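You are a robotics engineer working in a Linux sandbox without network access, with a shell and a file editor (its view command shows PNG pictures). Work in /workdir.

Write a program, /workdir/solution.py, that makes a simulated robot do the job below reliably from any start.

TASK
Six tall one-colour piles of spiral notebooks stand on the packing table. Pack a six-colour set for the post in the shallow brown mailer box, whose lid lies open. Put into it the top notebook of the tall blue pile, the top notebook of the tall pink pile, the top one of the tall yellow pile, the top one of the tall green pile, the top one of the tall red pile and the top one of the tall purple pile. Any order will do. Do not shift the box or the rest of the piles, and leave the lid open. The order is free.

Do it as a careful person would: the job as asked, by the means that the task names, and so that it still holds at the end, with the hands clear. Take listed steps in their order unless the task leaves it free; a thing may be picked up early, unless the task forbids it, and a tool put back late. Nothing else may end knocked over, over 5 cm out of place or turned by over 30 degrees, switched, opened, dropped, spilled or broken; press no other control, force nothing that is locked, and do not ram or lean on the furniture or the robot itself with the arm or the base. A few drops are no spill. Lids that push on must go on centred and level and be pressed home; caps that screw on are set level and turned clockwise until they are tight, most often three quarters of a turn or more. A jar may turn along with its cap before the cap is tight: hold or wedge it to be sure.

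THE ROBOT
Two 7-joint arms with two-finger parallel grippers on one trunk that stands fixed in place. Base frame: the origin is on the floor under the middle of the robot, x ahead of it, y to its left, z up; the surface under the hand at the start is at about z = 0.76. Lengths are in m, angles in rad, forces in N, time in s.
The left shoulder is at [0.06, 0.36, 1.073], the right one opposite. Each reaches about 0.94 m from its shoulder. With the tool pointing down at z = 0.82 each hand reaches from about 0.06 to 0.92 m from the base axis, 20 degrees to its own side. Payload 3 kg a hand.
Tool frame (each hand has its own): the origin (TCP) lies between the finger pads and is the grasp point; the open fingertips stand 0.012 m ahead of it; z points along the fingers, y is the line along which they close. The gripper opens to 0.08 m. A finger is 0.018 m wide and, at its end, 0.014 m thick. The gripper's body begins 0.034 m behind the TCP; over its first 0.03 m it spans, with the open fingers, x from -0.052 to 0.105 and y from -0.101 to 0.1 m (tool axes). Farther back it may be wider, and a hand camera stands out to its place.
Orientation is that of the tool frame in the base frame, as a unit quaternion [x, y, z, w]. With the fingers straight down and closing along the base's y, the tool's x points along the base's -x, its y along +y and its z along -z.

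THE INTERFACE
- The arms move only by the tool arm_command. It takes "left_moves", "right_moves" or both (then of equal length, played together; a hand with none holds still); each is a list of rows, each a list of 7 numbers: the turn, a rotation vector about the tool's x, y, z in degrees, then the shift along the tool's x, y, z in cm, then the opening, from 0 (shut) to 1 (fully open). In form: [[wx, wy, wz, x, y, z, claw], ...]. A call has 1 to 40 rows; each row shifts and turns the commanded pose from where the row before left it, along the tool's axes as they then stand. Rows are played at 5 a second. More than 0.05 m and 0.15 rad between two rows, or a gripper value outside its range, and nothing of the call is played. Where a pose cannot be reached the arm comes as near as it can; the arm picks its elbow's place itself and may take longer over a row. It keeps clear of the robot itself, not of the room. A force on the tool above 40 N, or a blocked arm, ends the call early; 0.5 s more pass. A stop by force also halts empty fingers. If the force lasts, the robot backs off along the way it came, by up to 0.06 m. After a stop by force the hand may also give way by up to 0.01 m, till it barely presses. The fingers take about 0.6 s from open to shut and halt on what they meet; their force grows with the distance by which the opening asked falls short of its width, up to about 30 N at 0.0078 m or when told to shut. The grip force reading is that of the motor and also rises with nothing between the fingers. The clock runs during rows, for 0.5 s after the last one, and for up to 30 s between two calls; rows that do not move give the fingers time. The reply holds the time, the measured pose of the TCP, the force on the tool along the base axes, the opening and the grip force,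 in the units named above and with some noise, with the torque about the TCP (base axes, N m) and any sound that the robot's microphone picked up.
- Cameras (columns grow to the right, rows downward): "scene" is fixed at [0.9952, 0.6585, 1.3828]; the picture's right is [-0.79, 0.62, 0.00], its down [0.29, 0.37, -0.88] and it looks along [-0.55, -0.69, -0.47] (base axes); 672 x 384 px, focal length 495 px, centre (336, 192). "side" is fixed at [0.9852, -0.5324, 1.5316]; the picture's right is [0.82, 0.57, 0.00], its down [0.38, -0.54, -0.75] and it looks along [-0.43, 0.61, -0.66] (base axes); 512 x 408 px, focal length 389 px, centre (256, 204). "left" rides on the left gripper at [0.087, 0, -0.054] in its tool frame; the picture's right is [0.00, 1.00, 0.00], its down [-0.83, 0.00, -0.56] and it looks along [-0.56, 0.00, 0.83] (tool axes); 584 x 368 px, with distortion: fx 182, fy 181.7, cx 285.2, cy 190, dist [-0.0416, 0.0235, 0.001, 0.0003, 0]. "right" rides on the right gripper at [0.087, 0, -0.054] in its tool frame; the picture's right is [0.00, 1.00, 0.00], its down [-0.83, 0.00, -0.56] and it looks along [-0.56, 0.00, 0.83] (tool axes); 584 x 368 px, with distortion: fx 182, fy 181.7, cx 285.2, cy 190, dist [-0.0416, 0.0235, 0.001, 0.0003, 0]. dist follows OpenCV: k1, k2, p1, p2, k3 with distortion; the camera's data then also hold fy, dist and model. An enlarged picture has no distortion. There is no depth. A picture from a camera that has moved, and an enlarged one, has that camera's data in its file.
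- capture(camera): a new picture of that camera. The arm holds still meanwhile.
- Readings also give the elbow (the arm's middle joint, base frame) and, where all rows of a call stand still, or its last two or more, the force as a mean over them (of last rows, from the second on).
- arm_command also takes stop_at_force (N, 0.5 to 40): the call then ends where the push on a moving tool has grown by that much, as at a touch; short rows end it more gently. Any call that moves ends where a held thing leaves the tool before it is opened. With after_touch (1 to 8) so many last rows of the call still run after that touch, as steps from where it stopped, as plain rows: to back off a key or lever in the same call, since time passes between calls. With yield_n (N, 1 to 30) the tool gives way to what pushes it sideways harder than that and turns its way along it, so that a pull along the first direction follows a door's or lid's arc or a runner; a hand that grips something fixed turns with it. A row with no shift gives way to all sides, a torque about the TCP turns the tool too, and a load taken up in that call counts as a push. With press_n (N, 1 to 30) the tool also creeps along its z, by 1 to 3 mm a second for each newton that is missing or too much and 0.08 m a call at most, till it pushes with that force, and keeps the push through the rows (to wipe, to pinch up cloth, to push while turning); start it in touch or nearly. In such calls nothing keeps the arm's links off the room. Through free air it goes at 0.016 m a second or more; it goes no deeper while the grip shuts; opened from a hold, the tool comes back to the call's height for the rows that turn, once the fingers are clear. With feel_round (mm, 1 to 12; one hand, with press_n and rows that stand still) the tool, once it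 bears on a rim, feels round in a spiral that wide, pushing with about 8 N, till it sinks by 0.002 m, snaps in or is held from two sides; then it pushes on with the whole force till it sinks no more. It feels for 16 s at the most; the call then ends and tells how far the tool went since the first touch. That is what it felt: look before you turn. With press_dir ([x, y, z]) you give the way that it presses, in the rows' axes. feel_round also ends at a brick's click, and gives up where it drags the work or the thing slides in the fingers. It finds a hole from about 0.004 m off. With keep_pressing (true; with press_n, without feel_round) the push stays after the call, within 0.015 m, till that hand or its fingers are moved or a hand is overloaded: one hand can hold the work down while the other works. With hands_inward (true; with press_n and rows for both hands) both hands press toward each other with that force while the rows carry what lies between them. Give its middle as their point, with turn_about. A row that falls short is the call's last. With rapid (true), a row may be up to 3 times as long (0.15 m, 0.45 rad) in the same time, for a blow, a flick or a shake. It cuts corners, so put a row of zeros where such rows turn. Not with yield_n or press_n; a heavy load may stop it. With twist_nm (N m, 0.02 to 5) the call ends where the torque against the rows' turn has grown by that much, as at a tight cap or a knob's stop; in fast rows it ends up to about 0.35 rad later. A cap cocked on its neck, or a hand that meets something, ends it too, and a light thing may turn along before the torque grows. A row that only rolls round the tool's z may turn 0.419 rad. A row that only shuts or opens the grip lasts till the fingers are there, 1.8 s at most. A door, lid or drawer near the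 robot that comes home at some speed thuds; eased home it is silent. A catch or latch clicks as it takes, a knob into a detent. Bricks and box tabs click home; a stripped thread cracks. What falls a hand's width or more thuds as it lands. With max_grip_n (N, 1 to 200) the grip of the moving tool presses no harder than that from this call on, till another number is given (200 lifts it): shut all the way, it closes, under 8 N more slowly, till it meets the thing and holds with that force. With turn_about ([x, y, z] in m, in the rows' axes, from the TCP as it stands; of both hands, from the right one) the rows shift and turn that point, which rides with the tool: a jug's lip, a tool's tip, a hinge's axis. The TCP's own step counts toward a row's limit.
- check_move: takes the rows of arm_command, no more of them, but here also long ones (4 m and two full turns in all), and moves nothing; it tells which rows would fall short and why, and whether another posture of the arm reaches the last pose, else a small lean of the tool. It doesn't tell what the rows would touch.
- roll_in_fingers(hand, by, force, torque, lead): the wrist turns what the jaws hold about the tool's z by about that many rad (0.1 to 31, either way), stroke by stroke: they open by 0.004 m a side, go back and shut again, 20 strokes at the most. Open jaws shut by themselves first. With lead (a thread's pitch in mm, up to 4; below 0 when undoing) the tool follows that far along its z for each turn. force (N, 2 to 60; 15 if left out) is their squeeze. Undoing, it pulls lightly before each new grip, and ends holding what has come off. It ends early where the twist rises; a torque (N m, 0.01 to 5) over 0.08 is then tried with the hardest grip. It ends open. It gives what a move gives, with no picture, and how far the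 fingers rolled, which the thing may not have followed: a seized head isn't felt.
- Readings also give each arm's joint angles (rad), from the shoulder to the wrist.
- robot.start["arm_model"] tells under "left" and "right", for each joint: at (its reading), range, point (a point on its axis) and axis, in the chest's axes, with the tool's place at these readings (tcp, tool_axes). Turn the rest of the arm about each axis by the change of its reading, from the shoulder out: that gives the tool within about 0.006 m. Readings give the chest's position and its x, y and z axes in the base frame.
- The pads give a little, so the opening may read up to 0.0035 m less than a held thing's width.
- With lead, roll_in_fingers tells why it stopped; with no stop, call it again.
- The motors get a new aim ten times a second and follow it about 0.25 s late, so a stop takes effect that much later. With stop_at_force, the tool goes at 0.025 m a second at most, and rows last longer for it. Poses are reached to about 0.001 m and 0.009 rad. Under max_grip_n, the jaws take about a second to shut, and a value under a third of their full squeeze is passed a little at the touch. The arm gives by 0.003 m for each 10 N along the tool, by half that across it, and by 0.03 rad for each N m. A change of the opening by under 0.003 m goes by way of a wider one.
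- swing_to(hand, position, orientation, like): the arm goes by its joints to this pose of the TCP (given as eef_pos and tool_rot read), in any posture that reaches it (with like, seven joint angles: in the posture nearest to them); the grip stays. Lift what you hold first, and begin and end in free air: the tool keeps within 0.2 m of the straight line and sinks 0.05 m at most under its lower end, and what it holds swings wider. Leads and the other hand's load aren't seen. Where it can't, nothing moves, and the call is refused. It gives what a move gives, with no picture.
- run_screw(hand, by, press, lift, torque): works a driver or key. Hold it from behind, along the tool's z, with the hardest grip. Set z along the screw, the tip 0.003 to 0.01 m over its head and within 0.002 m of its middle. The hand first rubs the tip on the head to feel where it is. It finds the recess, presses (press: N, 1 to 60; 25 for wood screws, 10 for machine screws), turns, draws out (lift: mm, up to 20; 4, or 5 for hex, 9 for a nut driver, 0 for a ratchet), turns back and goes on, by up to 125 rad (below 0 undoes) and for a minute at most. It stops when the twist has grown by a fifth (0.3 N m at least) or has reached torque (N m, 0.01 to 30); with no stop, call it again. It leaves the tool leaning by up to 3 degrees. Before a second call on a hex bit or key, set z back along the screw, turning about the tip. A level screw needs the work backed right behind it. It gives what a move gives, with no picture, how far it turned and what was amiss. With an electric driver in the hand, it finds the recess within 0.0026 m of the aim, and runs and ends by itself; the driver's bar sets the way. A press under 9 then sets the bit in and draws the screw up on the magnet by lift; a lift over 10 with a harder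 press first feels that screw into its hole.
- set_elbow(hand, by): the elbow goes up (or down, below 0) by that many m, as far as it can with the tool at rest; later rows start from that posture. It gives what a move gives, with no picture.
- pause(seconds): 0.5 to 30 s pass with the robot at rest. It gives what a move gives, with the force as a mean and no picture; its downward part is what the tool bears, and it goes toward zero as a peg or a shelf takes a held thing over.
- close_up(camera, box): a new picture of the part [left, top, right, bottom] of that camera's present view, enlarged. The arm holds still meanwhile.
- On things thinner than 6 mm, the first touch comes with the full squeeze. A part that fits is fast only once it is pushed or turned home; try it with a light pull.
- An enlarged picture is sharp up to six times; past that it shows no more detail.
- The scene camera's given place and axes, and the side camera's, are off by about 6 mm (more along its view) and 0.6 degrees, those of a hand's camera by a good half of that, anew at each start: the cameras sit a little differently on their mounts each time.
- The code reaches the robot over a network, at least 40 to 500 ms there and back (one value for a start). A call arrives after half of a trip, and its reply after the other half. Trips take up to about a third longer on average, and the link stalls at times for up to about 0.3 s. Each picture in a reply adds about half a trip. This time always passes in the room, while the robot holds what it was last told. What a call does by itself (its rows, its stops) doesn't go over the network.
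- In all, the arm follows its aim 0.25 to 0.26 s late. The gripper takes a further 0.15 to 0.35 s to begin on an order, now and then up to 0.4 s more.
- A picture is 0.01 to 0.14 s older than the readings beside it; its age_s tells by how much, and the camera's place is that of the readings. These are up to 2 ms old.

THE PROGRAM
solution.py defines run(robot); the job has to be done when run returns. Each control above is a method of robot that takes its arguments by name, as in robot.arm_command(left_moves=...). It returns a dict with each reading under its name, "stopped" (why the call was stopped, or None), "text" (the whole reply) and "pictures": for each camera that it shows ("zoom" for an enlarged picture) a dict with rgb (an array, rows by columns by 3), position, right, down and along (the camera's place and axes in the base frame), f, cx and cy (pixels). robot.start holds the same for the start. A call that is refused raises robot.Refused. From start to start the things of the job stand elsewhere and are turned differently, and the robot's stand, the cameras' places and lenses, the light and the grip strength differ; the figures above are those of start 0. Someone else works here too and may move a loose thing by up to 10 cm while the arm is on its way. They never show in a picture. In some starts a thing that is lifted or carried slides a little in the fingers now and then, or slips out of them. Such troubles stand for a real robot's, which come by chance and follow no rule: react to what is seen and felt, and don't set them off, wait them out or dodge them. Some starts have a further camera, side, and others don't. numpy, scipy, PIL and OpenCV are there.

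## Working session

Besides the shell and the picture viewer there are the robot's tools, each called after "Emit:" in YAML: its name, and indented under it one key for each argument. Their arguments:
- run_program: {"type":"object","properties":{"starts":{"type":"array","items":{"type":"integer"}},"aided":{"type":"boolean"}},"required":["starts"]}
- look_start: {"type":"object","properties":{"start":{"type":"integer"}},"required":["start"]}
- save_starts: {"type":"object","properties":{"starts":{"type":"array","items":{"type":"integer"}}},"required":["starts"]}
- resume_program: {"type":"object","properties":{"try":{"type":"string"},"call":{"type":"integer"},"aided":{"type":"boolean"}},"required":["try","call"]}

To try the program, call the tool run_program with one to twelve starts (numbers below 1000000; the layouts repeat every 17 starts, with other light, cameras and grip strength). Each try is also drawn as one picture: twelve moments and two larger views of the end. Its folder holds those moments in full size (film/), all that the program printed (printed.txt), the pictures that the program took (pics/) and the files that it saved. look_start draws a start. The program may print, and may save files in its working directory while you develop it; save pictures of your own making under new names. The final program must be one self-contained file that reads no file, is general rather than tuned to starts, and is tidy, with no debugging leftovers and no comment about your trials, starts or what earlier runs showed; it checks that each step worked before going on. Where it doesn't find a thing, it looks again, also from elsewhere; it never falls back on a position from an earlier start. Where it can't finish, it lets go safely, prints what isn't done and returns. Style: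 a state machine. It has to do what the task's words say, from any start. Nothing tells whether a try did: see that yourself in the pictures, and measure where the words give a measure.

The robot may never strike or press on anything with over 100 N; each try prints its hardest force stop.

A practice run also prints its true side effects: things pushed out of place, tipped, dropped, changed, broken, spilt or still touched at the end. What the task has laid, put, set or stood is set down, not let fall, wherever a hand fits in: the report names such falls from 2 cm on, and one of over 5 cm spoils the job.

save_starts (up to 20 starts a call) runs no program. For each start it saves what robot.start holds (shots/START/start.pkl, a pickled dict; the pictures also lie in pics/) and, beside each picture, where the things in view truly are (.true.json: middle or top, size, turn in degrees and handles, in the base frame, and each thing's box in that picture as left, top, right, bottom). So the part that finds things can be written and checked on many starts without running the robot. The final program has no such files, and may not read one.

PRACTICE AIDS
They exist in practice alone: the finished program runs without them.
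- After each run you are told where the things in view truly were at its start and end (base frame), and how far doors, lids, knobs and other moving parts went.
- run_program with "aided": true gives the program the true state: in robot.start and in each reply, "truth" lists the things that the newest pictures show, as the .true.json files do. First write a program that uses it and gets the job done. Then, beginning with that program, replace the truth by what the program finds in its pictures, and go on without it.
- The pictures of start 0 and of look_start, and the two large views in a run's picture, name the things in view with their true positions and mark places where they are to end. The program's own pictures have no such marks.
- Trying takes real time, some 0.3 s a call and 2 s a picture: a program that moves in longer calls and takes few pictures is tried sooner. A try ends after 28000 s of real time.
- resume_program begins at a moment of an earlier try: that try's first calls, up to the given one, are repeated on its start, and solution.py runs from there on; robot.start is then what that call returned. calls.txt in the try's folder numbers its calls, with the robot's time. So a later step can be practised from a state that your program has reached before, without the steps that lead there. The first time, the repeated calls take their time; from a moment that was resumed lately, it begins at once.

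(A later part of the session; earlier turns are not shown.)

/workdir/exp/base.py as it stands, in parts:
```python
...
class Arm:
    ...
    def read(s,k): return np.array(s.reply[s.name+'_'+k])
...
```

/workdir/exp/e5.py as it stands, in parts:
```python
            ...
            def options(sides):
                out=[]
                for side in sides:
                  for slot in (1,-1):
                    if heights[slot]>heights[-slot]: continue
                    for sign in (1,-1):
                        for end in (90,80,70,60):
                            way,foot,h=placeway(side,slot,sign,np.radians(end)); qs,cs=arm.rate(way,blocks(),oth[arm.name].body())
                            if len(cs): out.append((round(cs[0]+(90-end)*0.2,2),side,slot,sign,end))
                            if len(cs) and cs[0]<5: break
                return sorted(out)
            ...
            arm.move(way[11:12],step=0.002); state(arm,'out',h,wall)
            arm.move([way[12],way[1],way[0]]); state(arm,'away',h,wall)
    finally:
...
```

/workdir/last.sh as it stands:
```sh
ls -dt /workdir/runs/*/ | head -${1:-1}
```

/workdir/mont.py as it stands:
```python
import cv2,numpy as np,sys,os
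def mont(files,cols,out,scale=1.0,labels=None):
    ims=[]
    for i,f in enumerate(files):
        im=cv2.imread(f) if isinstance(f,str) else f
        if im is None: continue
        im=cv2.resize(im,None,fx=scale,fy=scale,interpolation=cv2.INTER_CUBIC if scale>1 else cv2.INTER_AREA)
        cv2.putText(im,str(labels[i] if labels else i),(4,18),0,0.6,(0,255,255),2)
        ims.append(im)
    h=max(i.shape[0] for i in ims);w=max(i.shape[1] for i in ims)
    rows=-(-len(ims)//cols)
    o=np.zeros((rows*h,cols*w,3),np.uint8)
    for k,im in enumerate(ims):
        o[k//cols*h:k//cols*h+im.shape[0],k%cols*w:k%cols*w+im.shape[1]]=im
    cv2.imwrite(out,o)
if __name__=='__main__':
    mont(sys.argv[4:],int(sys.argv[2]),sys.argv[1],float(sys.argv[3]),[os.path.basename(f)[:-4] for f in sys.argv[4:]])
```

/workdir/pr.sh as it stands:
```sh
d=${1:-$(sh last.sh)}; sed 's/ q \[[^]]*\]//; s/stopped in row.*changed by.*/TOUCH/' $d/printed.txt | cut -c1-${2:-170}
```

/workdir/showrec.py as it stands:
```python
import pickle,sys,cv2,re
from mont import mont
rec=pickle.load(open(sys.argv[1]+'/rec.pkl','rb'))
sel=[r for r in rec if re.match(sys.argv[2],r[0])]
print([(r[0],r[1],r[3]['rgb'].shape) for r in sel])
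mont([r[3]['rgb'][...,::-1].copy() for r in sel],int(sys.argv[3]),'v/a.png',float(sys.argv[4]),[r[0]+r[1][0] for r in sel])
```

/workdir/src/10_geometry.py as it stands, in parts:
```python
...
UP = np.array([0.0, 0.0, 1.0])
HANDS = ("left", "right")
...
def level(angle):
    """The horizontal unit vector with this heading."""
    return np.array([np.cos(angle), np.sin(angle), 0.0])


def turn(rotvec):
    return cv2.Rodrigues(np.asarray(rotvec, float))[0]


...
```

```bash
cd /workdir && sed -i "s/state(arm,'away',h,wall)/state(arm,'away',h,wall); heights[slot]+=0.01/; s/if heights\[slot\]>heights\[-slot\]: continue/if heights[slot]>0.025: continue/" exp/e5.py && cat src/10_geometry.py exp/base.py exp/head.py exp/e5.py > solution.py
```

```text
(no output)
```

Emit:
run_program:
  starts: [5]
  aided: true

```text
start 5: the program ran to its end; ended at 259 s after 110 calls; force stops 0; side effects: none; picture: runs/009_start5/film.png
truly, at the start (base frame, m): spiral notebook middle [0.8, 0.302, 0.94], turned 90.0 degrees; mailer box middle [0.537, -0.007, 0.792], turned -46.0 degrees; spiral notebook middle [0.769, 0.172, 0.924], turned 90.0 degrees; spiral notebook middle [0.764, 0.062, 0.916], turned 90.0 degrees; spiral notebook middle [0.765, -0.275, 0.906], turned 90.0 degrees; spiral notebook middle [0.77, -0.172, 0.906], turned 90.0 degrees; spiral notebook middle [0.765, -0.058, 0.896], turned 90.0 degrees; notebook cover middle [0.765, -0.27, 0.91], turned to -0.0 degrees (shut 0.0, open 185.0); notebook cover middle [0.77, -0.167, 0.91], turned to -0.0 degrees (shut 0.0, open 185.0); notebook cover middle [0.791, -0.277, 0.9], turned to -0.0 degrees (shut 0.0, open 185.0); spiral notebook middle [0.792, -0.281, 0.895], turned 100.0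 degrees; notebook cover middle [0.791, -0.268, 0.891], turned to -0.0 degrees (shut 0.0, open 185.0); spiral notebook middle [0.79, -0.263, 0.887], turned -78.0 degrees; notebook cover middle [0.794, -0.164, 0.9], turned to -0.0 degrees (shut 0.0, open 185.0); stiff spiral notebook middle [0.793, -0.278, 0.878], turned 100.0 degrees; spiral notebook middle [0.794, -0.169, 0.896], turned 95.0 degrees
truly, at the end (base frame, m): spiral notebook middle [0.595, -0.041, 0.769], turned 133.0 degrees; mailer box middle [0.535, -0.01, 0.792], turned -46.0 degrees; spiral notebook middle [0.591, -0.035, 0.779], turned 133.0 degrees; spiral notebook middle [0.595, -0.039, 0.789], turned 133.0 degrees; spiral notebook middle [0.474, 0.019, 0.769], turned -46.0 degrees; spiral notebook middle [0.516, 0.044, 0.778], turned 134.0 degrees; spiral notebook middle [0.515, 0.044, 0.789], turned 133.0 degrees; notebook cover middle [0.783, -0.052, 0.892], turned to -0.0 degrees (shut 0.0, open 185.0); spiral notebook middle [0.783, -0.047, 0.888], turned -89.0 degrees; notebook cover middle [0.786, -0.058, 0.883], turned to -0.0 degrees (shut 0.0, open 185.0); notebook cover middle [0.784, 0.069, 0.909], turned to -0.0 degrees (shut 0.0, open 185.0); spiral notebook middle [0.785, 0.064, 0.905], turned 91.0 degrees; spiral notebook middle [0.787, -0.063, 0.878], turned 92.0 degrees; notebook cover middle [0.782, 0.075, 0.9], turned to -0.0 degrees (shut 0.0, open 185.0); stiff spiral notebook middle [0.789, -0.046, 0.87], turned -88.0 degrees; notebook cover middle [0.793, -0.166, 0.9], turned to -0.0 degrees (shut 0.0, open 185.0)
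truly, parts that move: notebook cover turns from 0 (shut) to 185 (open) degrees: -0 at the start, -0 to -0 on the way, -0 at the end; notebook cover turns from 0 (shut) to 185 (open) degrees: -0 at the start, -0 to -0 on the way, -0 at the end; notebook cover turns from 0 (shut) to 185 (open) degrees: -0 at the start, -0 to -0 on the way, -0 at the end; notebook cover turns from 0 (shut) to 185 (open) degrees: -0 at the start, -0 to -0 on the way, -0 at the end; notebook cover turns from 0 (shut) to 185 (open) degrees: -0 at the start, -0 to -0 on the way, -0 at the end; notebook cover turns from 0 (shut) to 185 (open) degrees: -0 at the start, -0 to -0 on the way, -0 at the end; notebook cover turns from 0 (shut) to 185 (open) degrees: -0 at the start, -0 to -0 on the way, -0 at the end; notebook cover turns from 0 (shut) to 185 (open) degrees: -0 at the start, -0 to -0 on the way, -0 at the end
```

```bash
cd /workdir && sh pr.sh | grep "#\|===\|LOST\|BOX" | cut -c7-
```

```text
ok 0 [ 0.765 -0.275  0.906]
# under    tilt  1  b   6.7  off   5.6 foot   0.1  F [-0.2  0.6 -0.3] box [0. 0.]
# raised   tilt 13  b   5.9  off  -0.0 foot  -0.5  F [ 0.2 -0.2  0. ] box [0. 0.]
# half     tilt 28  b   6.0  off   0.7 foot  -5.8  F [-0.7 -0.2  0.1] box [0. 0.]
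# shut     tilt 29  b   6.3  off  -0.1 foot  -6.2  F [-0.2  0.3  0.1] box [0. 0.]
# lifted   tilt 48  b   5.9  off  -0.2 foot 117.7  F [-0.5 -1.5 -0.5] box [0. 0.]
# above    tilt 57  b   6.5  off   0.5 foot  25.5  F [ 0.  -0.3 -1.1] box [0. 0.]
# touch    tilt 57  b   6.6  off   0.0 foot  14.9  F [ 0.5 -0.8  0.3] box [0. 0.]
# touch at 7.543548290061725 end 90
# loose    tilt 54  b   6.0  off  -0.7 foot  14.2  F [ 0.1  0.3 -0.6] box [0. 0.]
# pushed   tilt 55  b  12.9  off   0.3 foot  14.4  F [ 0.1 -0.8  0.1] box [0. 0.]
# open     tilt 39  b   8.3  off  -0.7 foot  14.4  F [ 0.4 -0.5 -0.3] box [0. 0.]
# low1     tilt 28  b   3.6  off   0.5 foot  10.0  F [-0.1 -0.2  0.6] box [0. 0.]
# low2     tilt  1  b  -1.2  off -35.9 foot   0.1  F [-0.4  0.1  0. ] box [0. 0.]
# out      tilt  1  b -19.8  off -35.4 foot   0.1  F [ 0.3 -0.3 -0.4] box [0. 0.]
# away     tilt  4  b 226.5  off -210.9 foot 236.2  F [0.4 0.4 0.5] box [0. 0.]
ok 1 [ 0.77  -0.172  0.906]
# under    tilt  1  b   7.0  off   6.1 foot   0.1  F [-0.8  0.3 -0.1] box [0. 0.]
# raised   tilt 11  b   6.5  off   0.4 foot  -0.1  F [ 1.1  1.  -0.6] box [0. 0.]
# half     tilt 24  b   6.1  off   0.0 foot  -8.0  F [-0.4 -0.2 -0.1] box [0. 0.]
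# shut     tilt 27  b   6.0  off  -0.6 foot  -7.4  F [1.  0.6 2.8] box [0. 0.]
# lifted   tilt 48  b   5.7  off  -0.6 foot 121.7  F [ 0.1  0.6 -1.1] box [0. 0.]
# above    tilt 57  b   6.5  off  -0.7 foot  28.3  F [ 0.2  0.7 -0.7] box [0. 0.]
# touch    tilt 57  b   5.7  off   0.1 foot  10.6  F [ 0.7  0.3 -0.1] box [0. 0.]
# touch at 0.23448833191919422 end 90
# loose    tilt 56  b   3.4  off   0.3 foot  11.8  F [ 0.2 -0.2 -0.1] box [0. 0.]
# pushed   tilt 56  b   3.4  off   0.3 foot  11.8  F [-0.2 -0.4 -0.2] box [0. 0.]
# open     tilt 41  b  -1.6  off  -1.3 foot  10.9  F [-0.4  0.2  0.5] box [0. 0.]
# low1     tilt 26  b  -5.9  off  -6.1 foot   4.5  F [-0.8 -1.2  0. ] box [0. 0.]
# low2     tilt  1  b  45.0  off -39.1 foot  48.3  F [-0.2  0.2  0.3] box [0. 0.]
# out      tilt  1  b  26.5  off -38.7 foot  48.3  F [-0.2 -1.4 -0.3] box [0. 0.]
# away     tilt  4  b -197.0  off -183.2 foot -186.3  F [-0.2 -0.1 -0.7] box [0. 0.]
ok 2 [ 0.765 -0.058  0.896]
# under    tilt  2  b   7.5  off   6.5 foot   0.2  F [ 0.4 -0.3  0.1] box [0. 0.]
# raised   tilt 16  b   5.9  off   0.2 foot  -0.5  F [ 0.  -0.8 -0.2] box [0. 0.]
# half     tilt 29  b   4.4  off  -0.5 foot  -9.2  F [0.  0.1 0.3] box [0. 0.]
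# shut     tilt 32  b   5.6  off  -0.4 foot  -7.4  F [-0.1 -0.2  1.6] box [0. 0.]
# lifted   tilt 48  b   5.3  off   0.4 foot 112.7  F [-1.5  0.  -1. ] box [0. 0.]
# above    tilt 58  b   4.9  off  -0.2 foot  27.8  F [-0.2  0.3 -0.1] box [0. 0.]
# touch    tilt 57  b   5.7  off  -0.7 foot  11.3  F [0.  0.5 0.5] box [0. 0.]
# touch at 1.453182168574237 end 90
# loose    tilt 54  b   2.9  off  -0.4 foot   8.5  F [-0.2  0.2 -0.7] box [0. 0.]
# pushed   tilt 54  b   4.1  off   0.7 foot   7.8  F [-0.1  0.  -0.9] box [0. 0.]
# open     tilt 39  b  -3.4  off  -0.5 foot   5.8  F [ 0.1  0.6 -0.3] box [0. 0.]
# low1     tilt 24  b  -5.2  off  -5.6 foot   4.2  F [ 0.  -1.   0.3] box [0. 0.]
# low2     tilt  1  b  -3.3  off -22.0 foot   2.2  F [ 0.   0.2 -0.2] box [0. 0.]
# out      tilt  1  b  26.4  off -42.5 foot  49.7  F [0.4 0.  1.2] box [-1. -1.]
# away     tilt  1  b   0.9  off -325.9 foot   3.6  F [0.  1.  1.1] box [-1. -2.]
ok 5 [0.8   0.302 0.94 ]
# under    tilt  2  b   7.0  off   7.1 foot   0.2  F [-0.4 -0.4  0.2] box [-1. -2.]
# raised   tilt 13  b   5.6  off   0.7 foot  -0.5  F [-0.3  0.6 -0.8] box [-1. -2.]
# half     tilt 27  b   5.9  off   0.5 foot  -6.4  F [ 0.6  0.1 -0.8] box [-1. -2.]
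# shut     tilt 29  b   5.7  off  -0.2 foot  -6.2  F [ 0.4 -0.2  1. ] box [-1. -2.]
# lifted   tilt 48  b   5.7  off   0.0 foot 117.7  F [ 0.3 -0.5 -0.9] box [-1. -2.]
# above    tilt 57  b   5.0  off  -0.8 foot  26.2  F [ 0.5 -0.3  0.4] box [0. 0.]
# touch    tilt 57  b   4.9  off  -0.4 foot  15.6  F [-0.6 -0.2  0.2] box [0. 0.]
# touch at 9.654329512808085 end 90
# loose    tilt 55  b   4.6  off   1.0 foot  15.1  F [-0.1 -0.2 -0.5] box [0. 0.]
# pushed   tilt 55  b  13.9  off   0.8 foot  15.1  F [-0.3 -0.5  0. ] box [0. 0.]
# open     tilt 40  b   8.5  off   0.0 foot  15.9  F [ 0.4  0.8 -0.5] box [0. 0.]
# low1     tilt 29  b   6.2  off   0.2 foot  12.0  F [ 0.4 -0.6  0.5] box [0. 0.]
# low2     tilt 18  b   3.8  off   1.7 foot   9.3  F [-1.1  0.2 -0.3] box [0. 0.]
# out      tilt  1  b -17.0  off -34.6 foot   2.3  F [-0.4 -0.1  1. ] box [0. 0.]
# away     tilt  4  b -197.9  off -183.2 foot -188.4  F [ 0.6  0.4 -0.2] box [0. 0.]
ok 4 [0.769 0.172 0.924]
# under    tilt  1  b   7.8  off   5.7 foot   0.1  F [-0.2  0.4 -0.4] box [0. 0.]
# raised   tilt 11  b   7.4  off   0.8 foot   0.9  F [-1.2 -0.1 -1.7] box [0. 0.]
# half     tilt 25  b   5.8  off  -0.2 foot  -7.5  F [ 0.1 -0.3 -0.6] box [0. 0.]
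# shut     tilt 27  b   5.7  off  -0.3 foot  -7.4  F [ 0.3 -0.5  2.9] box [0. 0.]
# lifted   tilt 48  b   6.0  off  -0.3 foot 119.7  F [-0.2 -1.   0.1] box [0. 0.]
# above    tilt 57  b   5.2  off  -0.6 foot  27.6  F [-0.2 -0.2  0.4] box [0. 0.]
# touch    tilt 57  b   5.9  off  -0.2 foot  16.4  F [-0.7  1.2  0.1] box [0. 0.]
# touch at 10.772757404900238 end 90
# loose    tilt 56  b   4.0  off   1.1 foot  16.8  F [-0.9 -0.1 -0.2] box [0. 0.]
# pushed   tilt 51  b   8.8  off   0.3 foot   5.9  F [-0.3 -0.9 -0.4] box [0. 0.]
# open     tilt 37  b   1.8  off   1.0 foot   5.9  F [ 0.6 -0.8  0.6] box [0. 0.]
# low1     tilt 23  b  -2.5  off  -3.7 foot   3.2  F [-0.2 -1.4  0.8] box [0. 1.]
# low2     tilt  3  b  -4.5  off -26.8 foot  -0.2  F [ 1.4  0.  -0.4] box [0. 1.]
# out      tilt  3  b -21.1  off -25.9 foot   1.2  F [0.8 0.2 0.2] box [0. 1.]
# away     tilt  4  b -199.4  off -183.4 foot -188.4  F [ 0.3 -0.1 -0.4] box [0. 1.]
ok 3 [0.764 0.062 0.916]
# under    tilt  4  b   7.3  off   8.5 foot   0.4  F [ 0.3 -0.6  0.6] box [0. 1.]
# raised   tilt 17  b   5.4  off   0.9 foot  -2.1  F [ 0.2 -0.2  0.4] box [0. 1.]
# half     tilt 30  b   5.2  off   0.7 foot  -9.6  F [ 0.3  0.2 -0.7] box [0. 1.]
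# shut     tilt 33  b   5.7  off  -0.2 foot  -7.7  F [ 0.9 -0.1  2.5] box [0. 1.]
# lifted   tilt 47  b   5.8  off  -0.9 foot 111.8  F [ 1.   0.  -1.4] box [0. 1.]
# above    tilt 57  b   5.8  off  -0.1 foot  25.5  F [-0.5  1.4 -0.4] box [0. 0.]
# touch    tilt 57  b   5.0  off   0.2 foot  16.4  F [-0.1 -0.1  0.6] box [0. 0.]
# touch at 11.700197098766104 end 90
# loose    tilt 56  b   3.2  off   1.3 foot  16.8  F [-0.4  0.1 -0.6] box [0. 0.]
# pushed   tilt 51  b   9.1  off   0.3 foot   6.6  F [ 0.3  0.  -1.1] box [0. 0.]
# open     tilt 37  b   1.6  off   0.6 foot   6.6  F [ 0.6 -0.2 -0.1] box [0. 0.]
# low1     tilt 22  b  -1.4  off  -2.9 foot   4.8  F [ 0.  -1.1 -0.2] box [0. 0.]
# low2     tilt  4  b  -4.2  off -19.3 foot   1.9  F [0.3 0.9 1.1] box [0. 0.]
# out      tilt  4  b -20.5  off -17.7 foot   3.3  F [ 1.5 -0.1  0.9] box [-1. -2.]
# away     tilt  2  b -128.9  off -223.2 foot -125.9  F [ 0.3 -0.4  0.9] box [-1. -2.]
```

```bash
cd /workdir && python3 showrec.py runs/006_start4 '(box|placed)' 6 0.55 >/dev/null; python3 - <<'E'
import pickle,numpy as np
rec=pickle.load(open('/workdir/runs/006_start4/rec.pkl','rb'))
for r in (rec[9],rec[10]):
    print(r[0],{k:v for k,v in r[3].items() if k!='rgb'}); p,R=r[2]; print((np.array(r[3]['position'])-p)@R, np.array(r[3]['along'])@R)
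print([t for t in rec[10][4] if 'cover' in t['name']][:2])
E
```

```text
survey {'position': array([0.4999, 0.1515, 1.1297]), 'right': array([ 0.0032,  0.9842, -0.1772]), 'down': array([0.7171, 0.1212, 0.6863]), 'along': array([ 0.6968, -0.1293, -0.7054]), 'f': 182.0, 'cx': 285.2, 'cy': 190.0, 'fy': 181.7, 'dist': array([-0.0416,  0.0235,  0.001 ,  0.0003,  0.    ]), 'model': 'radial', 'age_s': 0.039}
[ 0.08696131  0.00083219 -0.05332399] [-5.61600397e-01  6.00024810e-04  8.27310416e-01]
inspect5 {'position': array([0.7203, 0.4421, 1.067 ]), 'right': array([0.7435, 0.0034, 0.6687]), 'down': array([-0.3739, -0.8269,  0.42  ]), 'along': array([ 0.5544, -0.5623, -0.6136]), 'f': 419.9, 'cx': 418.8, 'cy': 207.8, 'age_s': 0.029}
[ 0.08758633 -0.00075388 -0.05385682] [-5.62047512e-01 -6.75713770e-04  8.27132243e-01]
[{'name': 'notebook cover', 'centre': [0.8, 0.357, 0.944], 'handles': [[0.8, 0.393, 0.943]], 'moves': 'turns', 'axis': [1.0, 0.0, 0.02], 'pivot': [0.8, 0.317, 0.941], 'now': -0.0, 'shut_open': [0.0, 185.0]}, {'name': 'notebook cover', 'centre': [0.822, 0.359, 0.935], 'handles': [[0.818, 0.323, 0.936]], 'moves': 'turns', 'axis': [-0.99, 0.11, 0.0], 'pivot': [0.826, 0.398, 0.93], 'now': -0.0, 'shut_open': [0.0, 185.0]}]
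```

View /workdir/v/a.png

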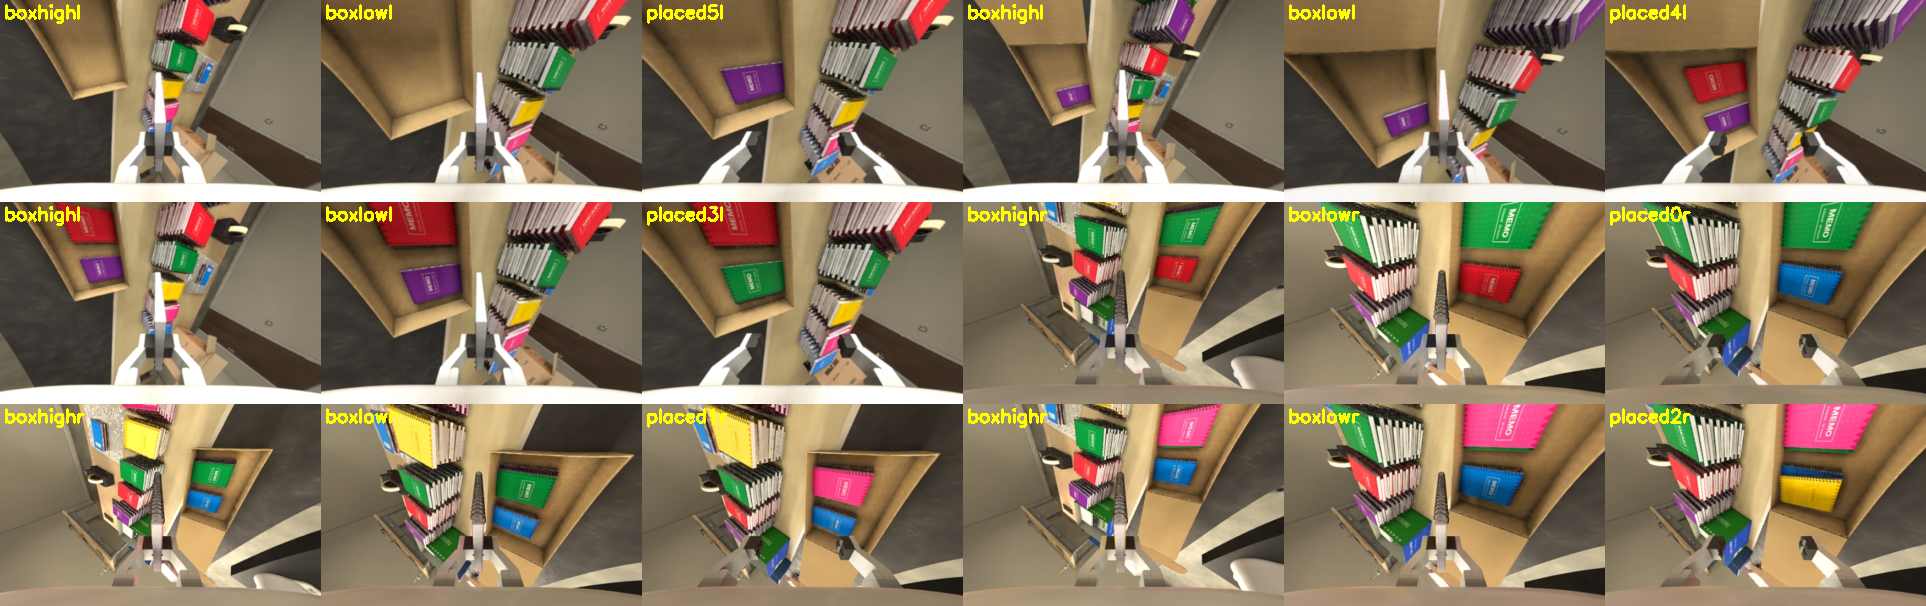

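```bash
cd /workdir && cat > src/20_camera.py <<'E'


LENS = np.array([0.087, 0.0, -0.054])
LENS_AXES = np.array([[0.0, 1.0, 0.0], [-0.827, 0.0, -0.5622], [-0.5622, 0.0, 0.827]]).T


class View:
    """A picture with its camera. mount is the camera's error, a turn and a shift in its own axes."""

    def __init__(self, picture, mount):
        self.rgb = np.ascontiguousarray(picture["rgb"])
        self.size = np.array(self.rgb.shape[1::-1])
        self.focal = np.array([picture["f"], picture.get("fy", picture["f"])])
        self.centre = np.array([picture["cx"], picture["cy"]]) - HALF
        self.dist = np.array(picture.get("dist", np.zeros(5)), float)
        axes = np.column_stack([picture[name] for name in ("right", "down", "along")])
        self.given = np.array(picture["position"]), Rotation.from_matrix(axes).as_matrix()
        self.remount(mount)

    def remount(self, mount):
        position, axes = self.given
        self.eye, self.axes = position + axes @ mount[3:], axes @ turn(mount[:3])

    def project(self, points):
        """The pixels of these points, and which of them lie in the picture."""
        local = (points - self.eye) @ self.axes
        depth = np.maximum(local[..., 2], 0.01)
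        x, y = local[..., 0] / depth, local[..., 1] / depth
        k1, k2, p1, p2, k3 = self.dist
        r2 = np.minimum(x * x + y * y, 6.0)
        gain = 1 + r2 * (k1 + r2 * (k2 + r2 * k3)) + 2 * (p1 * y + p2 * x)
        u = (x * gain + p2 * r2) * self.focal[0] + self.centre[0]
        v = (y * gain + p1 * r2) * self.focal[1] + self.centre[1]
        seen = (depth > 0.01) & (u > 2) & (v > 2) & (u < self.size[0] - 3) & (v < self.size[1] - 3)
        return np.stack([u, v], -1), seen

    def local_rays(self, pixels):
        flat = (np.array(pixels, float, ndmin=2) - self.centre) / self.focal
        rounds = (cv2.TERM_CRITERIA_COUNT, 20, 0)
        flat = cv2.undistortPointsIter(flat[:, None], np.eye(3), self.dist, None, None, rounds)[:, 0]
        rays = np.column_stack([flat, np.ones(len(flat))])
        return rays / np.linalg.norm(rays, axis=1, keepdims=True)

    def sample(self, image, points):
        """What an image of this view's size holds at a table of points, and which are in view."""
        pixels, seen = self.project(points)
        return cv2.remap(image, pixels.astype(np.float32), None, cv2.INTER_LINEAR), seen


def find_mount(views):
    """The hand camera's error that makes the rays to the same spots meet; None if unsure."""
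    sift = cv2.SIFT_create(contrastThreshold=0.02, enable_precise_upscale=True)
    spots = []
    for view in views:
        keys, marks = sift.detectAndCompute(cv2.cvtColor(view.rgb, cv2.COLOR_RGB2GRAY), None)
        if len(keys) > 20:
            spots.append((view, view.local_rays([key.pt for key in keys]), marks))

    def skew(a, rays_a, b, rays_b):
        rays_a, rays_b, base = rays_a @ a.axes.T, rays_b @ b.axes.T, b.eye - a.eye
        normal_a, normal_b = np.cross(base, rays_a), np.cross(base, rays_b)
        return a.focal[0] * (normal_a * rays_b).sum(1) / np.sqrt((normal_a**2 + normal_b**2).sum(1))

    pairs = []
    for (a, rays_a, marks_a), (b, rays_b, marks_b) in itertools.combinations(spots, 2):
        matches = cv2.BFMatcher().knnMatch(marks_a, marks_b, k=2)
        index = np.array([(m.queryIdx, m.trainIdx) for m, n in matches if m.distance < 0.8 * n.distance])
        if len(index):
            rays_a, rays_b = rays_a[index[:, 0]], rays_b[index[:, 1]]
            keep = (abs(skew(a, rays_a, b, rays_b)) < 5) & (np.linalg.norm(rays_a - rays_b, axis=1) > 0.02)
            pairs.append((a, rays_a[keep], b, rays_b[keep]))

    def misses(mount):
        for view in views:
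            view.remount(mount)
        return np.concatenate([skew(*pair) for pair in pairs] + [mount * [60, 60, 60, 120, 120, 120]])

    mount = np.zeros(6)
    for scale in (1.0, 0.2):
        mount = least_squares(misses, mount, loss="cauchy", f_scale=scale, x_scale=0.003).x
    print((abs(misses(mount)) < 0.4).sum(), [len(p[1]) for p in pairs])
    return mount if (abs(misses(mount)) < 0.4).sum() > 60 else None
HALF=0.5
E
cat > dev.py <<'E'
import pickle,glob,sys,time,re
for f in sorted(glob.glob('/workdir/src/[1-4]*.py')): exec(compile(open(f).read(),f,'exec'))
from mont import mont
np.set_printoptions(precision=1,suppress=True,linewidth=200)
def load(d):
    rec=pickle.load(open(d+'/rec.pkl','rb'))
    mounts={h:find_mount([View(r[3],np.zeros(6)) for r in rec if r[0]=='survey' and r[1]==h]) for h in HANDS}
    return [(r[0],r[1],View(r[3],mounts[r[1]]),r[4]) for r in rec],mounts
def tops_of(rec):
    nb={tuple(t['centre']):t for r in rec if r[0]=='survey' for t in r[3] if t['name']=='spiral notebook'}.values()
    return sorted([t for t in nb if not any(abs(o['centre'][1]-t['centre'][1])<0.05 and o['centre'][2]>t['centre'][2] for o in nb)],key=lambda t:t['centre'][1])
E
cat > t1.py <<'E'
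exec(open('dev.py').read())
for d in sorted(glob.glob('runs/00[56]_*')):
    t=time.time(); rec,m=load(d); print(d,{h:1000*m[h] for h in m},round(time.time()-t,1))
E
python3 t1.py
```

```text
121 [20, 14, 20, 32, 12, 44, 14, 23, 13, 22]
115 [26, 10, 22, 20, 12, 33, 24, 36, 17, 33]
runs/005_start2 {'left': array([10.2, -4.9,  5. ,  4.5, -4.3, -1.4]), 'right': array([-0.7, -5.4, 10.6, -2.6,  1.7,  2.9])} 0.9
101 [7, 4, 7, 20, 16, 50, 18, 26, 7, 30]
131 [19, 14, 15, 35, 15, 33, 18, 30, 18, 28]
runs/006_start0 {'left': array([-1.6, -4.1,  2.6, -0.6, -0.1, -3.4]), 'right': array([ 1.2,  5.3, -1.8, -0.5, -2.9,  5.9])} 0.8
135 [36, 16, 28, 33, 11, 39, 22, 15, 17, 47]
91 [21, 10, 13, 27, 10, 27, 19, 19, 10, 19]
runs/006_start1 {'left': array([ 2.9,  4.7,  2.2, -2.3,  4.1,  0.6]), 'right': array([ 1.1,  1.6, -2.2, -0.2, -1.2,  7.6])} 0.7
140 [15, 4, 23, 23, 5, 47, 38, 25, 13, 40]
142 [35, 9, 66, 39, 7, 27, 21, 14, 9, 14]
runs/006_start16 {'left': array([11.2,  2.6,  1.2, -2. ,  1.1, -0.4]), 'right': array([ 3.4,  3.4,  8.5, -2.4, -1.6,  3.6])} 0.7
97 [16, 10, 14, 24, 5, 41, 30, 12, 17, 30]
101 [30, 5, 15, 40, 9, 54, 14, 18, 11, 16]
runs/006_start3 {'left': array([-3.9,  3.1,  0.5, -0.4,  3.6, -1.6]), 'right': array([-1.4, -1.8,  1.6,  0.2, -1.9, -6.8])} 0.7
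100 [10, 9, 12, 29, 7, 41, 22, 11, 14, 29]
80 [23, 8, 15, 26, 14, 26, 19, 16, 14, 9]
runs/006_start4 {'left': array([-5.1,  1. , -1.7, -2.4,  0.4, -4.1]), 'right': array([-0.2, -4. , -0.5, -1.6, -0.4, -4.3])} 0.8
107 [14, 10, 9, 31, 12, 52, 27, 11, 21, 23]
113 [27, 5, 10, 39, 12, 48, 15, 17, 21, 18]
runs/006_start5 {'left': array([ 5.7,  6.2, -2.7, -0.2,  0.9,  0.6]), 'right': array([ 3. ,  0.1,  0.3, -5.7,  1. ,  1. ])} 0.7
94 [10, 10, 17, 21, 9, 36, 14, 19, 15, 21]
70 [23, 5, 9, 18, 4, 21, 12, 21, 7, 21]
runs/006_start6 {'left': array([ 3.6, -1.1, -3.1,  0.8, -0.5, -3.4]), 'right': array([-0.8,  4.8,  1.1, -1. , -2.3, -1.1])} 0.7
82 [11, 4, 13, 23, 5, 39, 11, 19, 8, 19]
90 [27, 10, 14, 26, 8, 43, 12, 28, 10, 27]
runs/006_start7 {'left': array([ 9.1, -0.3, -1.2, -2.2, -0.5, -5.8]), 'right': array([-2.5,  5.2,  8.7,  0.7, -2.2, 10.4])} 0.8
```

```bash
cd /workdir && python3 - <<'E'
s=open('src/20_camera.py').read()
a=s.index("def find_mount"); b=s.index("    def skew")
s=s[:a]+'''def plan_grid(middle, half, cell):
    """A level square of points round the middle: rows run along x, columns along y."""
    steps = np.arange(-half, half + cell / 2, cell)
    return middle + np.stack(np.meshgrid(steps, steps, [0.0], indexing="ij"), -1)[:, :, 0]


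def find_mount(views):
    """The hand camera's error that makes the rays to the same spots meet; None if unsure."""
    sift = cv2.SIFT_create(2500, contrastThreshold=0.015, enable_precise_upscale=True)
    cell = 0.0012
    grid = plan_grid(np.array([0.75, 0.0, 0.86]), 0.48, cell)
    spots = []
    for view in views:
        plan, seen = view.sample(cv2.cvtColor(view.rgb, cv2.COLOR_RGB2GRAY), grid)
        keys, marks = sift.detectAndCompute(plan, cv2.erode(seen.astype(np.uint8), np.ones((15, 15))))
        if len(keys) > 20:
            points = grid[0, 0] + cell * np.array([(key.pt[1], key.pt[0], 0) for key in keys])
            rays = (points - view.eye) @ view.axes
            spots.append((view, rays / np.linalg.norm(rays, axis=1, keepdims=True), marks))

'''+s[b:]
open('src/20_camera.py','w').write(s)
E
python3 t1.py;  sed -i 's/^HALF=.*/HALF=0.0/' src/20_camera.py; python3 t1.py | head -9; sed -i 's/^HALF=.*/HALF=0.5/' src/20_camera.py
```

```text
229 [34, 20, 27, 63, 32, 83, 23, 44, 17, 65]
208 [23, 15, 32, 59, 25, 76, 39, 60, 21, 68]
runs/005_start2 {'left': array([10.5, -5.4,  7.9,  4.9, -4.1, -0.8]), 'right': array([ 4.8, -5.3,  6.5, -2.5,  3.5, -1.5])} 2.0
198 [22, 16, 16, 47, 18, 58, 32, 32, 16, 60]
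198 [27, 12, 19, 57, 27, 55, 35, 42, 15, 42]
runs/006_start0 {'left': array([-2.5, -7. ,  3.2,  0.2, -0.2, -2.9]), 'right': array([ 2.6,  1.1, -1.5,  2.4, -2.7,  4.8])} 1.9
215 [41, 9, 38, 66, 15, 88, 34, 32, 20, 44]
273 [62, 18, 34, 98, 29, 89, 52, 44, 30, 57]
runs/006_start1 {'left': array([ 0.1,  2.9,  2.1, -1.5,  2.6,  1. ]), 'right': array([ 2.1,  1.4, -4.4,  0.1, -0.2,  6.4])} 1.8
113 [19, 2, 15, 30, 11, 45, 21, 18, 11, 30]
247 [40, 8, 27, 68, 26, 88, 43, 27, 25, 63]
runs/006_start16 {'left': array([10.5,  1.1,  1.6, -0.9, -0.1,  1.8]), 'right': array([ 4.1,  1. ,  8.5,  0.1, -2. ,  4.2])} 1.8
151 [32, 7, 15, 48, 16, 66, 39, 26, 19, 44]
157 [23, 11, 12, 52, 22, 50, 30, 20, 23, 40]
runs/006_start3 {'left': array([-2.3,  4.4,  5.1, -1.1,  4.9, -1.5]), 'right': array([-2.4, -0.3,  2.8, -1.2, -1.4, -7.3])} 1.7
134 [24, 7, 12, 31, 13, 50, 27, 31, 17, 26]
174 [25, 7, 20, 50, 32, 60, 32, 32, 30, 31]
runs/006_start4 {'left': array([-4.9,  0.9, -4.8, -2.4,  0.4, -2.8]), 'right': array([-0.8, -6.1,  0. , -0.2,  0.6, -4. ])} 1.9
204 [20, 12, 22, 53, 14, 86, 37, 30, 29, 53]
147 [28, 6, 8, 47, 18, 63, 16, 36, 21, 38]
runs/006_start5 {'left': array([ 5.4,  5.5, -1.3, -0. ,  0.7,  0.5]), 'right': array([ 4.2, -2. ,  0.7, -4.5,  1.3, -0.6])} 1.7
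232 [32, 16, 27, 48, 18, 62, 31, 45, 17, 74]
260 [41, 15, 34, 69, 23, 82, 49, 44, 24, 80]
runs/006_start6 {'left': array([ 4.1,  0. , -4.6,  0.3, -0.9, -4.6]), 'right': array([-1.6,  3.2,  1.3,  0.2, -3. , -2.9])} 2.2
332 [34, 17, 34, 63, 28, 122, 56, 54, 22, 84]
242 [37, 19, 19, 57, 25, 108, 34, 50, 15, 61]
runs/006_start7 {'left': array([ 8.4, -1.6, -4.7, -1.6, -1.4, -5.5]), 'right': array([-1.5,  3.4,  6.2,  2.2, -1. , 10.7])} 2.2
221 [30, 24, 26, 58, 33, 83, 18, 48, 14, 66]
208 [23, 13, 24, 49, 31, 78, 37, 73, 19, 69]
runs/005_start2 {'left': array([ 8.7, -3.8,  7. ,  5.1, -4. , -1.1]), 'right': array([-1.4, -1.1,  8.5, -3.4,  1.6,  1.1])} 1.9
189 [23, 15, 16, 35, 20, 54, 32, 48, 14, 59]
187 [23, 11, 24, 40, 26, 52, 33, 34, 9, 67]
runs/006_start0 {'left': array([-5. , -5.9,  2.9,  1. , -0.1, -2.4]), 'right': array([ 2.2,  2. , -1.2,  3. , -1.6,  5.4])} 1.7
229 [37, 10, 37, 69, 15, 107, 41, 28, 22, 42]
258 [49, 14, 26, 91, 24, 72, 52, 37, 32, 58]
runs/006_start1 {'left': array([-1.4,  4.1,  1.9, -0.9,  2.9,  1.2]), 'right': array([-0.6,  3.5, -4.5,  0. , -0. ,  7. ])} 1.7
```

```bash
cd /workdir && cat > t2.py <<'E'
exec(open('dev.py').read())
import json
out=[[] for _ in range(8)]
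def add(v,tops,box):
    hsv=cv2.cvtColor(v.rgb,cv2.COLOR_RGB2HSV_FULL)
    y=np.radians(box['yaw'])
    for i,c in enumerate([np.array(t['centre'])+[0,0.004,0.004] for t in tops]+[np.array(box['centre'])-level(y)*0.22+UP*0.048,np.array(box['centre'])-UP*0.03]):
        g=plan_grid(c,0.025,0.005); px,seen=v.project(g)
        if not seen.all() or (v.size[0]==584 and px[...,1].max()>245): continue
        rgb=np.median(v.sample(v.rgb,g)[0].reshape(-1,3),0)
        h=cv2.cvtColor(np.float32([[rgb/255]]),cv2.COLOR_RGB2HSV)[0,0]; out[i].append(h*[1,100,100])
for d in sorted(glob.glob('runs/00[56]_*')):
    rec=[(r[0],r[1],View(r[3],np.zeros(6)),r[4]) for r in pickle.load(open(d+'/rec.pkl','rb'))]; tops=tops_of(rec)
    box=[t for r in rec for t in r[3] if t['name']=='mailer box'][0]
    for r in rec:
        if r[0]=='survey': add(r[2],tops,box)
for i in range(17):
    st=pickle.load(open(f'shots/{i}/start.pkl','rb')); th=[t for f in glob.glob(f'shots/{i}/pics/*.true.json') for t in json.load(open(f))['things']]
    tops=tops_of([('survey',0,0,th)]); box=[t for t in th if t['name']=='mailer box'][0]
    if len(tops)==6:
        for c in HANDS: add(View(st['pictures'][c],np.zeros(6)),tops,box)
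for n,o in zip('blue pink yellow green red purple lid floor'.split(),out):
    o=np.array(o); 
    if n in('red','pink'): o[:,0]=(o[:,0]+180)%360+180
    print(n,len(o),*[np.percentile(o[:,k],[0,3,50,97,100]) for k in range(3)])
E
python3 t2.py
```

```text
blue 53 [202.7 203.5 207.3 210.6 211.1] [76.4 77.9 88.5 95.1 95.7] [68.2 78.7 92.5 99.6 99.6]
pink 68 [319.2 325.6 332.8 338.  341.2] [57.6 61.7 71.6 77.3 79.6] [ 76.9  81.6  98.  100.  100. ]
yellow 77 [45.8 46.  51.  59.  59.8] [ 67.5  72.6  98.8 100.  100. ] [ 63.5  81.2  96.5 100.  100. ]
green 71 [135.1 136.5 141.9 144.5 145.2] [57.3 67.3 82.1 94.1 95.7] [35.3 43.  55.3 70.4 76.9]
red 60 [353.8 354.  355.3 357.6 358.3] [68.9 71.8 79.5 85.  87.3] [ 76.9  78.6  94.7  99.6 100. ]
purple 42 [275.3 276.5 284.9 300.5 303.1] [51.4 54.5 68.5 73.5 74. ] [38.4 44.2 59.  79.9 85.9]
lid 60 [31.6 32.  36.8 49.8 60. ] [27.1 34.1 40.4 48.3 49.3] [ 55.3  58.1  75.5 100.  100. ]
floor 95 [30.  31.5 36.  39.6 42.6] [35.8 37.2 43.9 51.4 52.6] [ 47.8  52.4  65.9  92.3 100. ]
```

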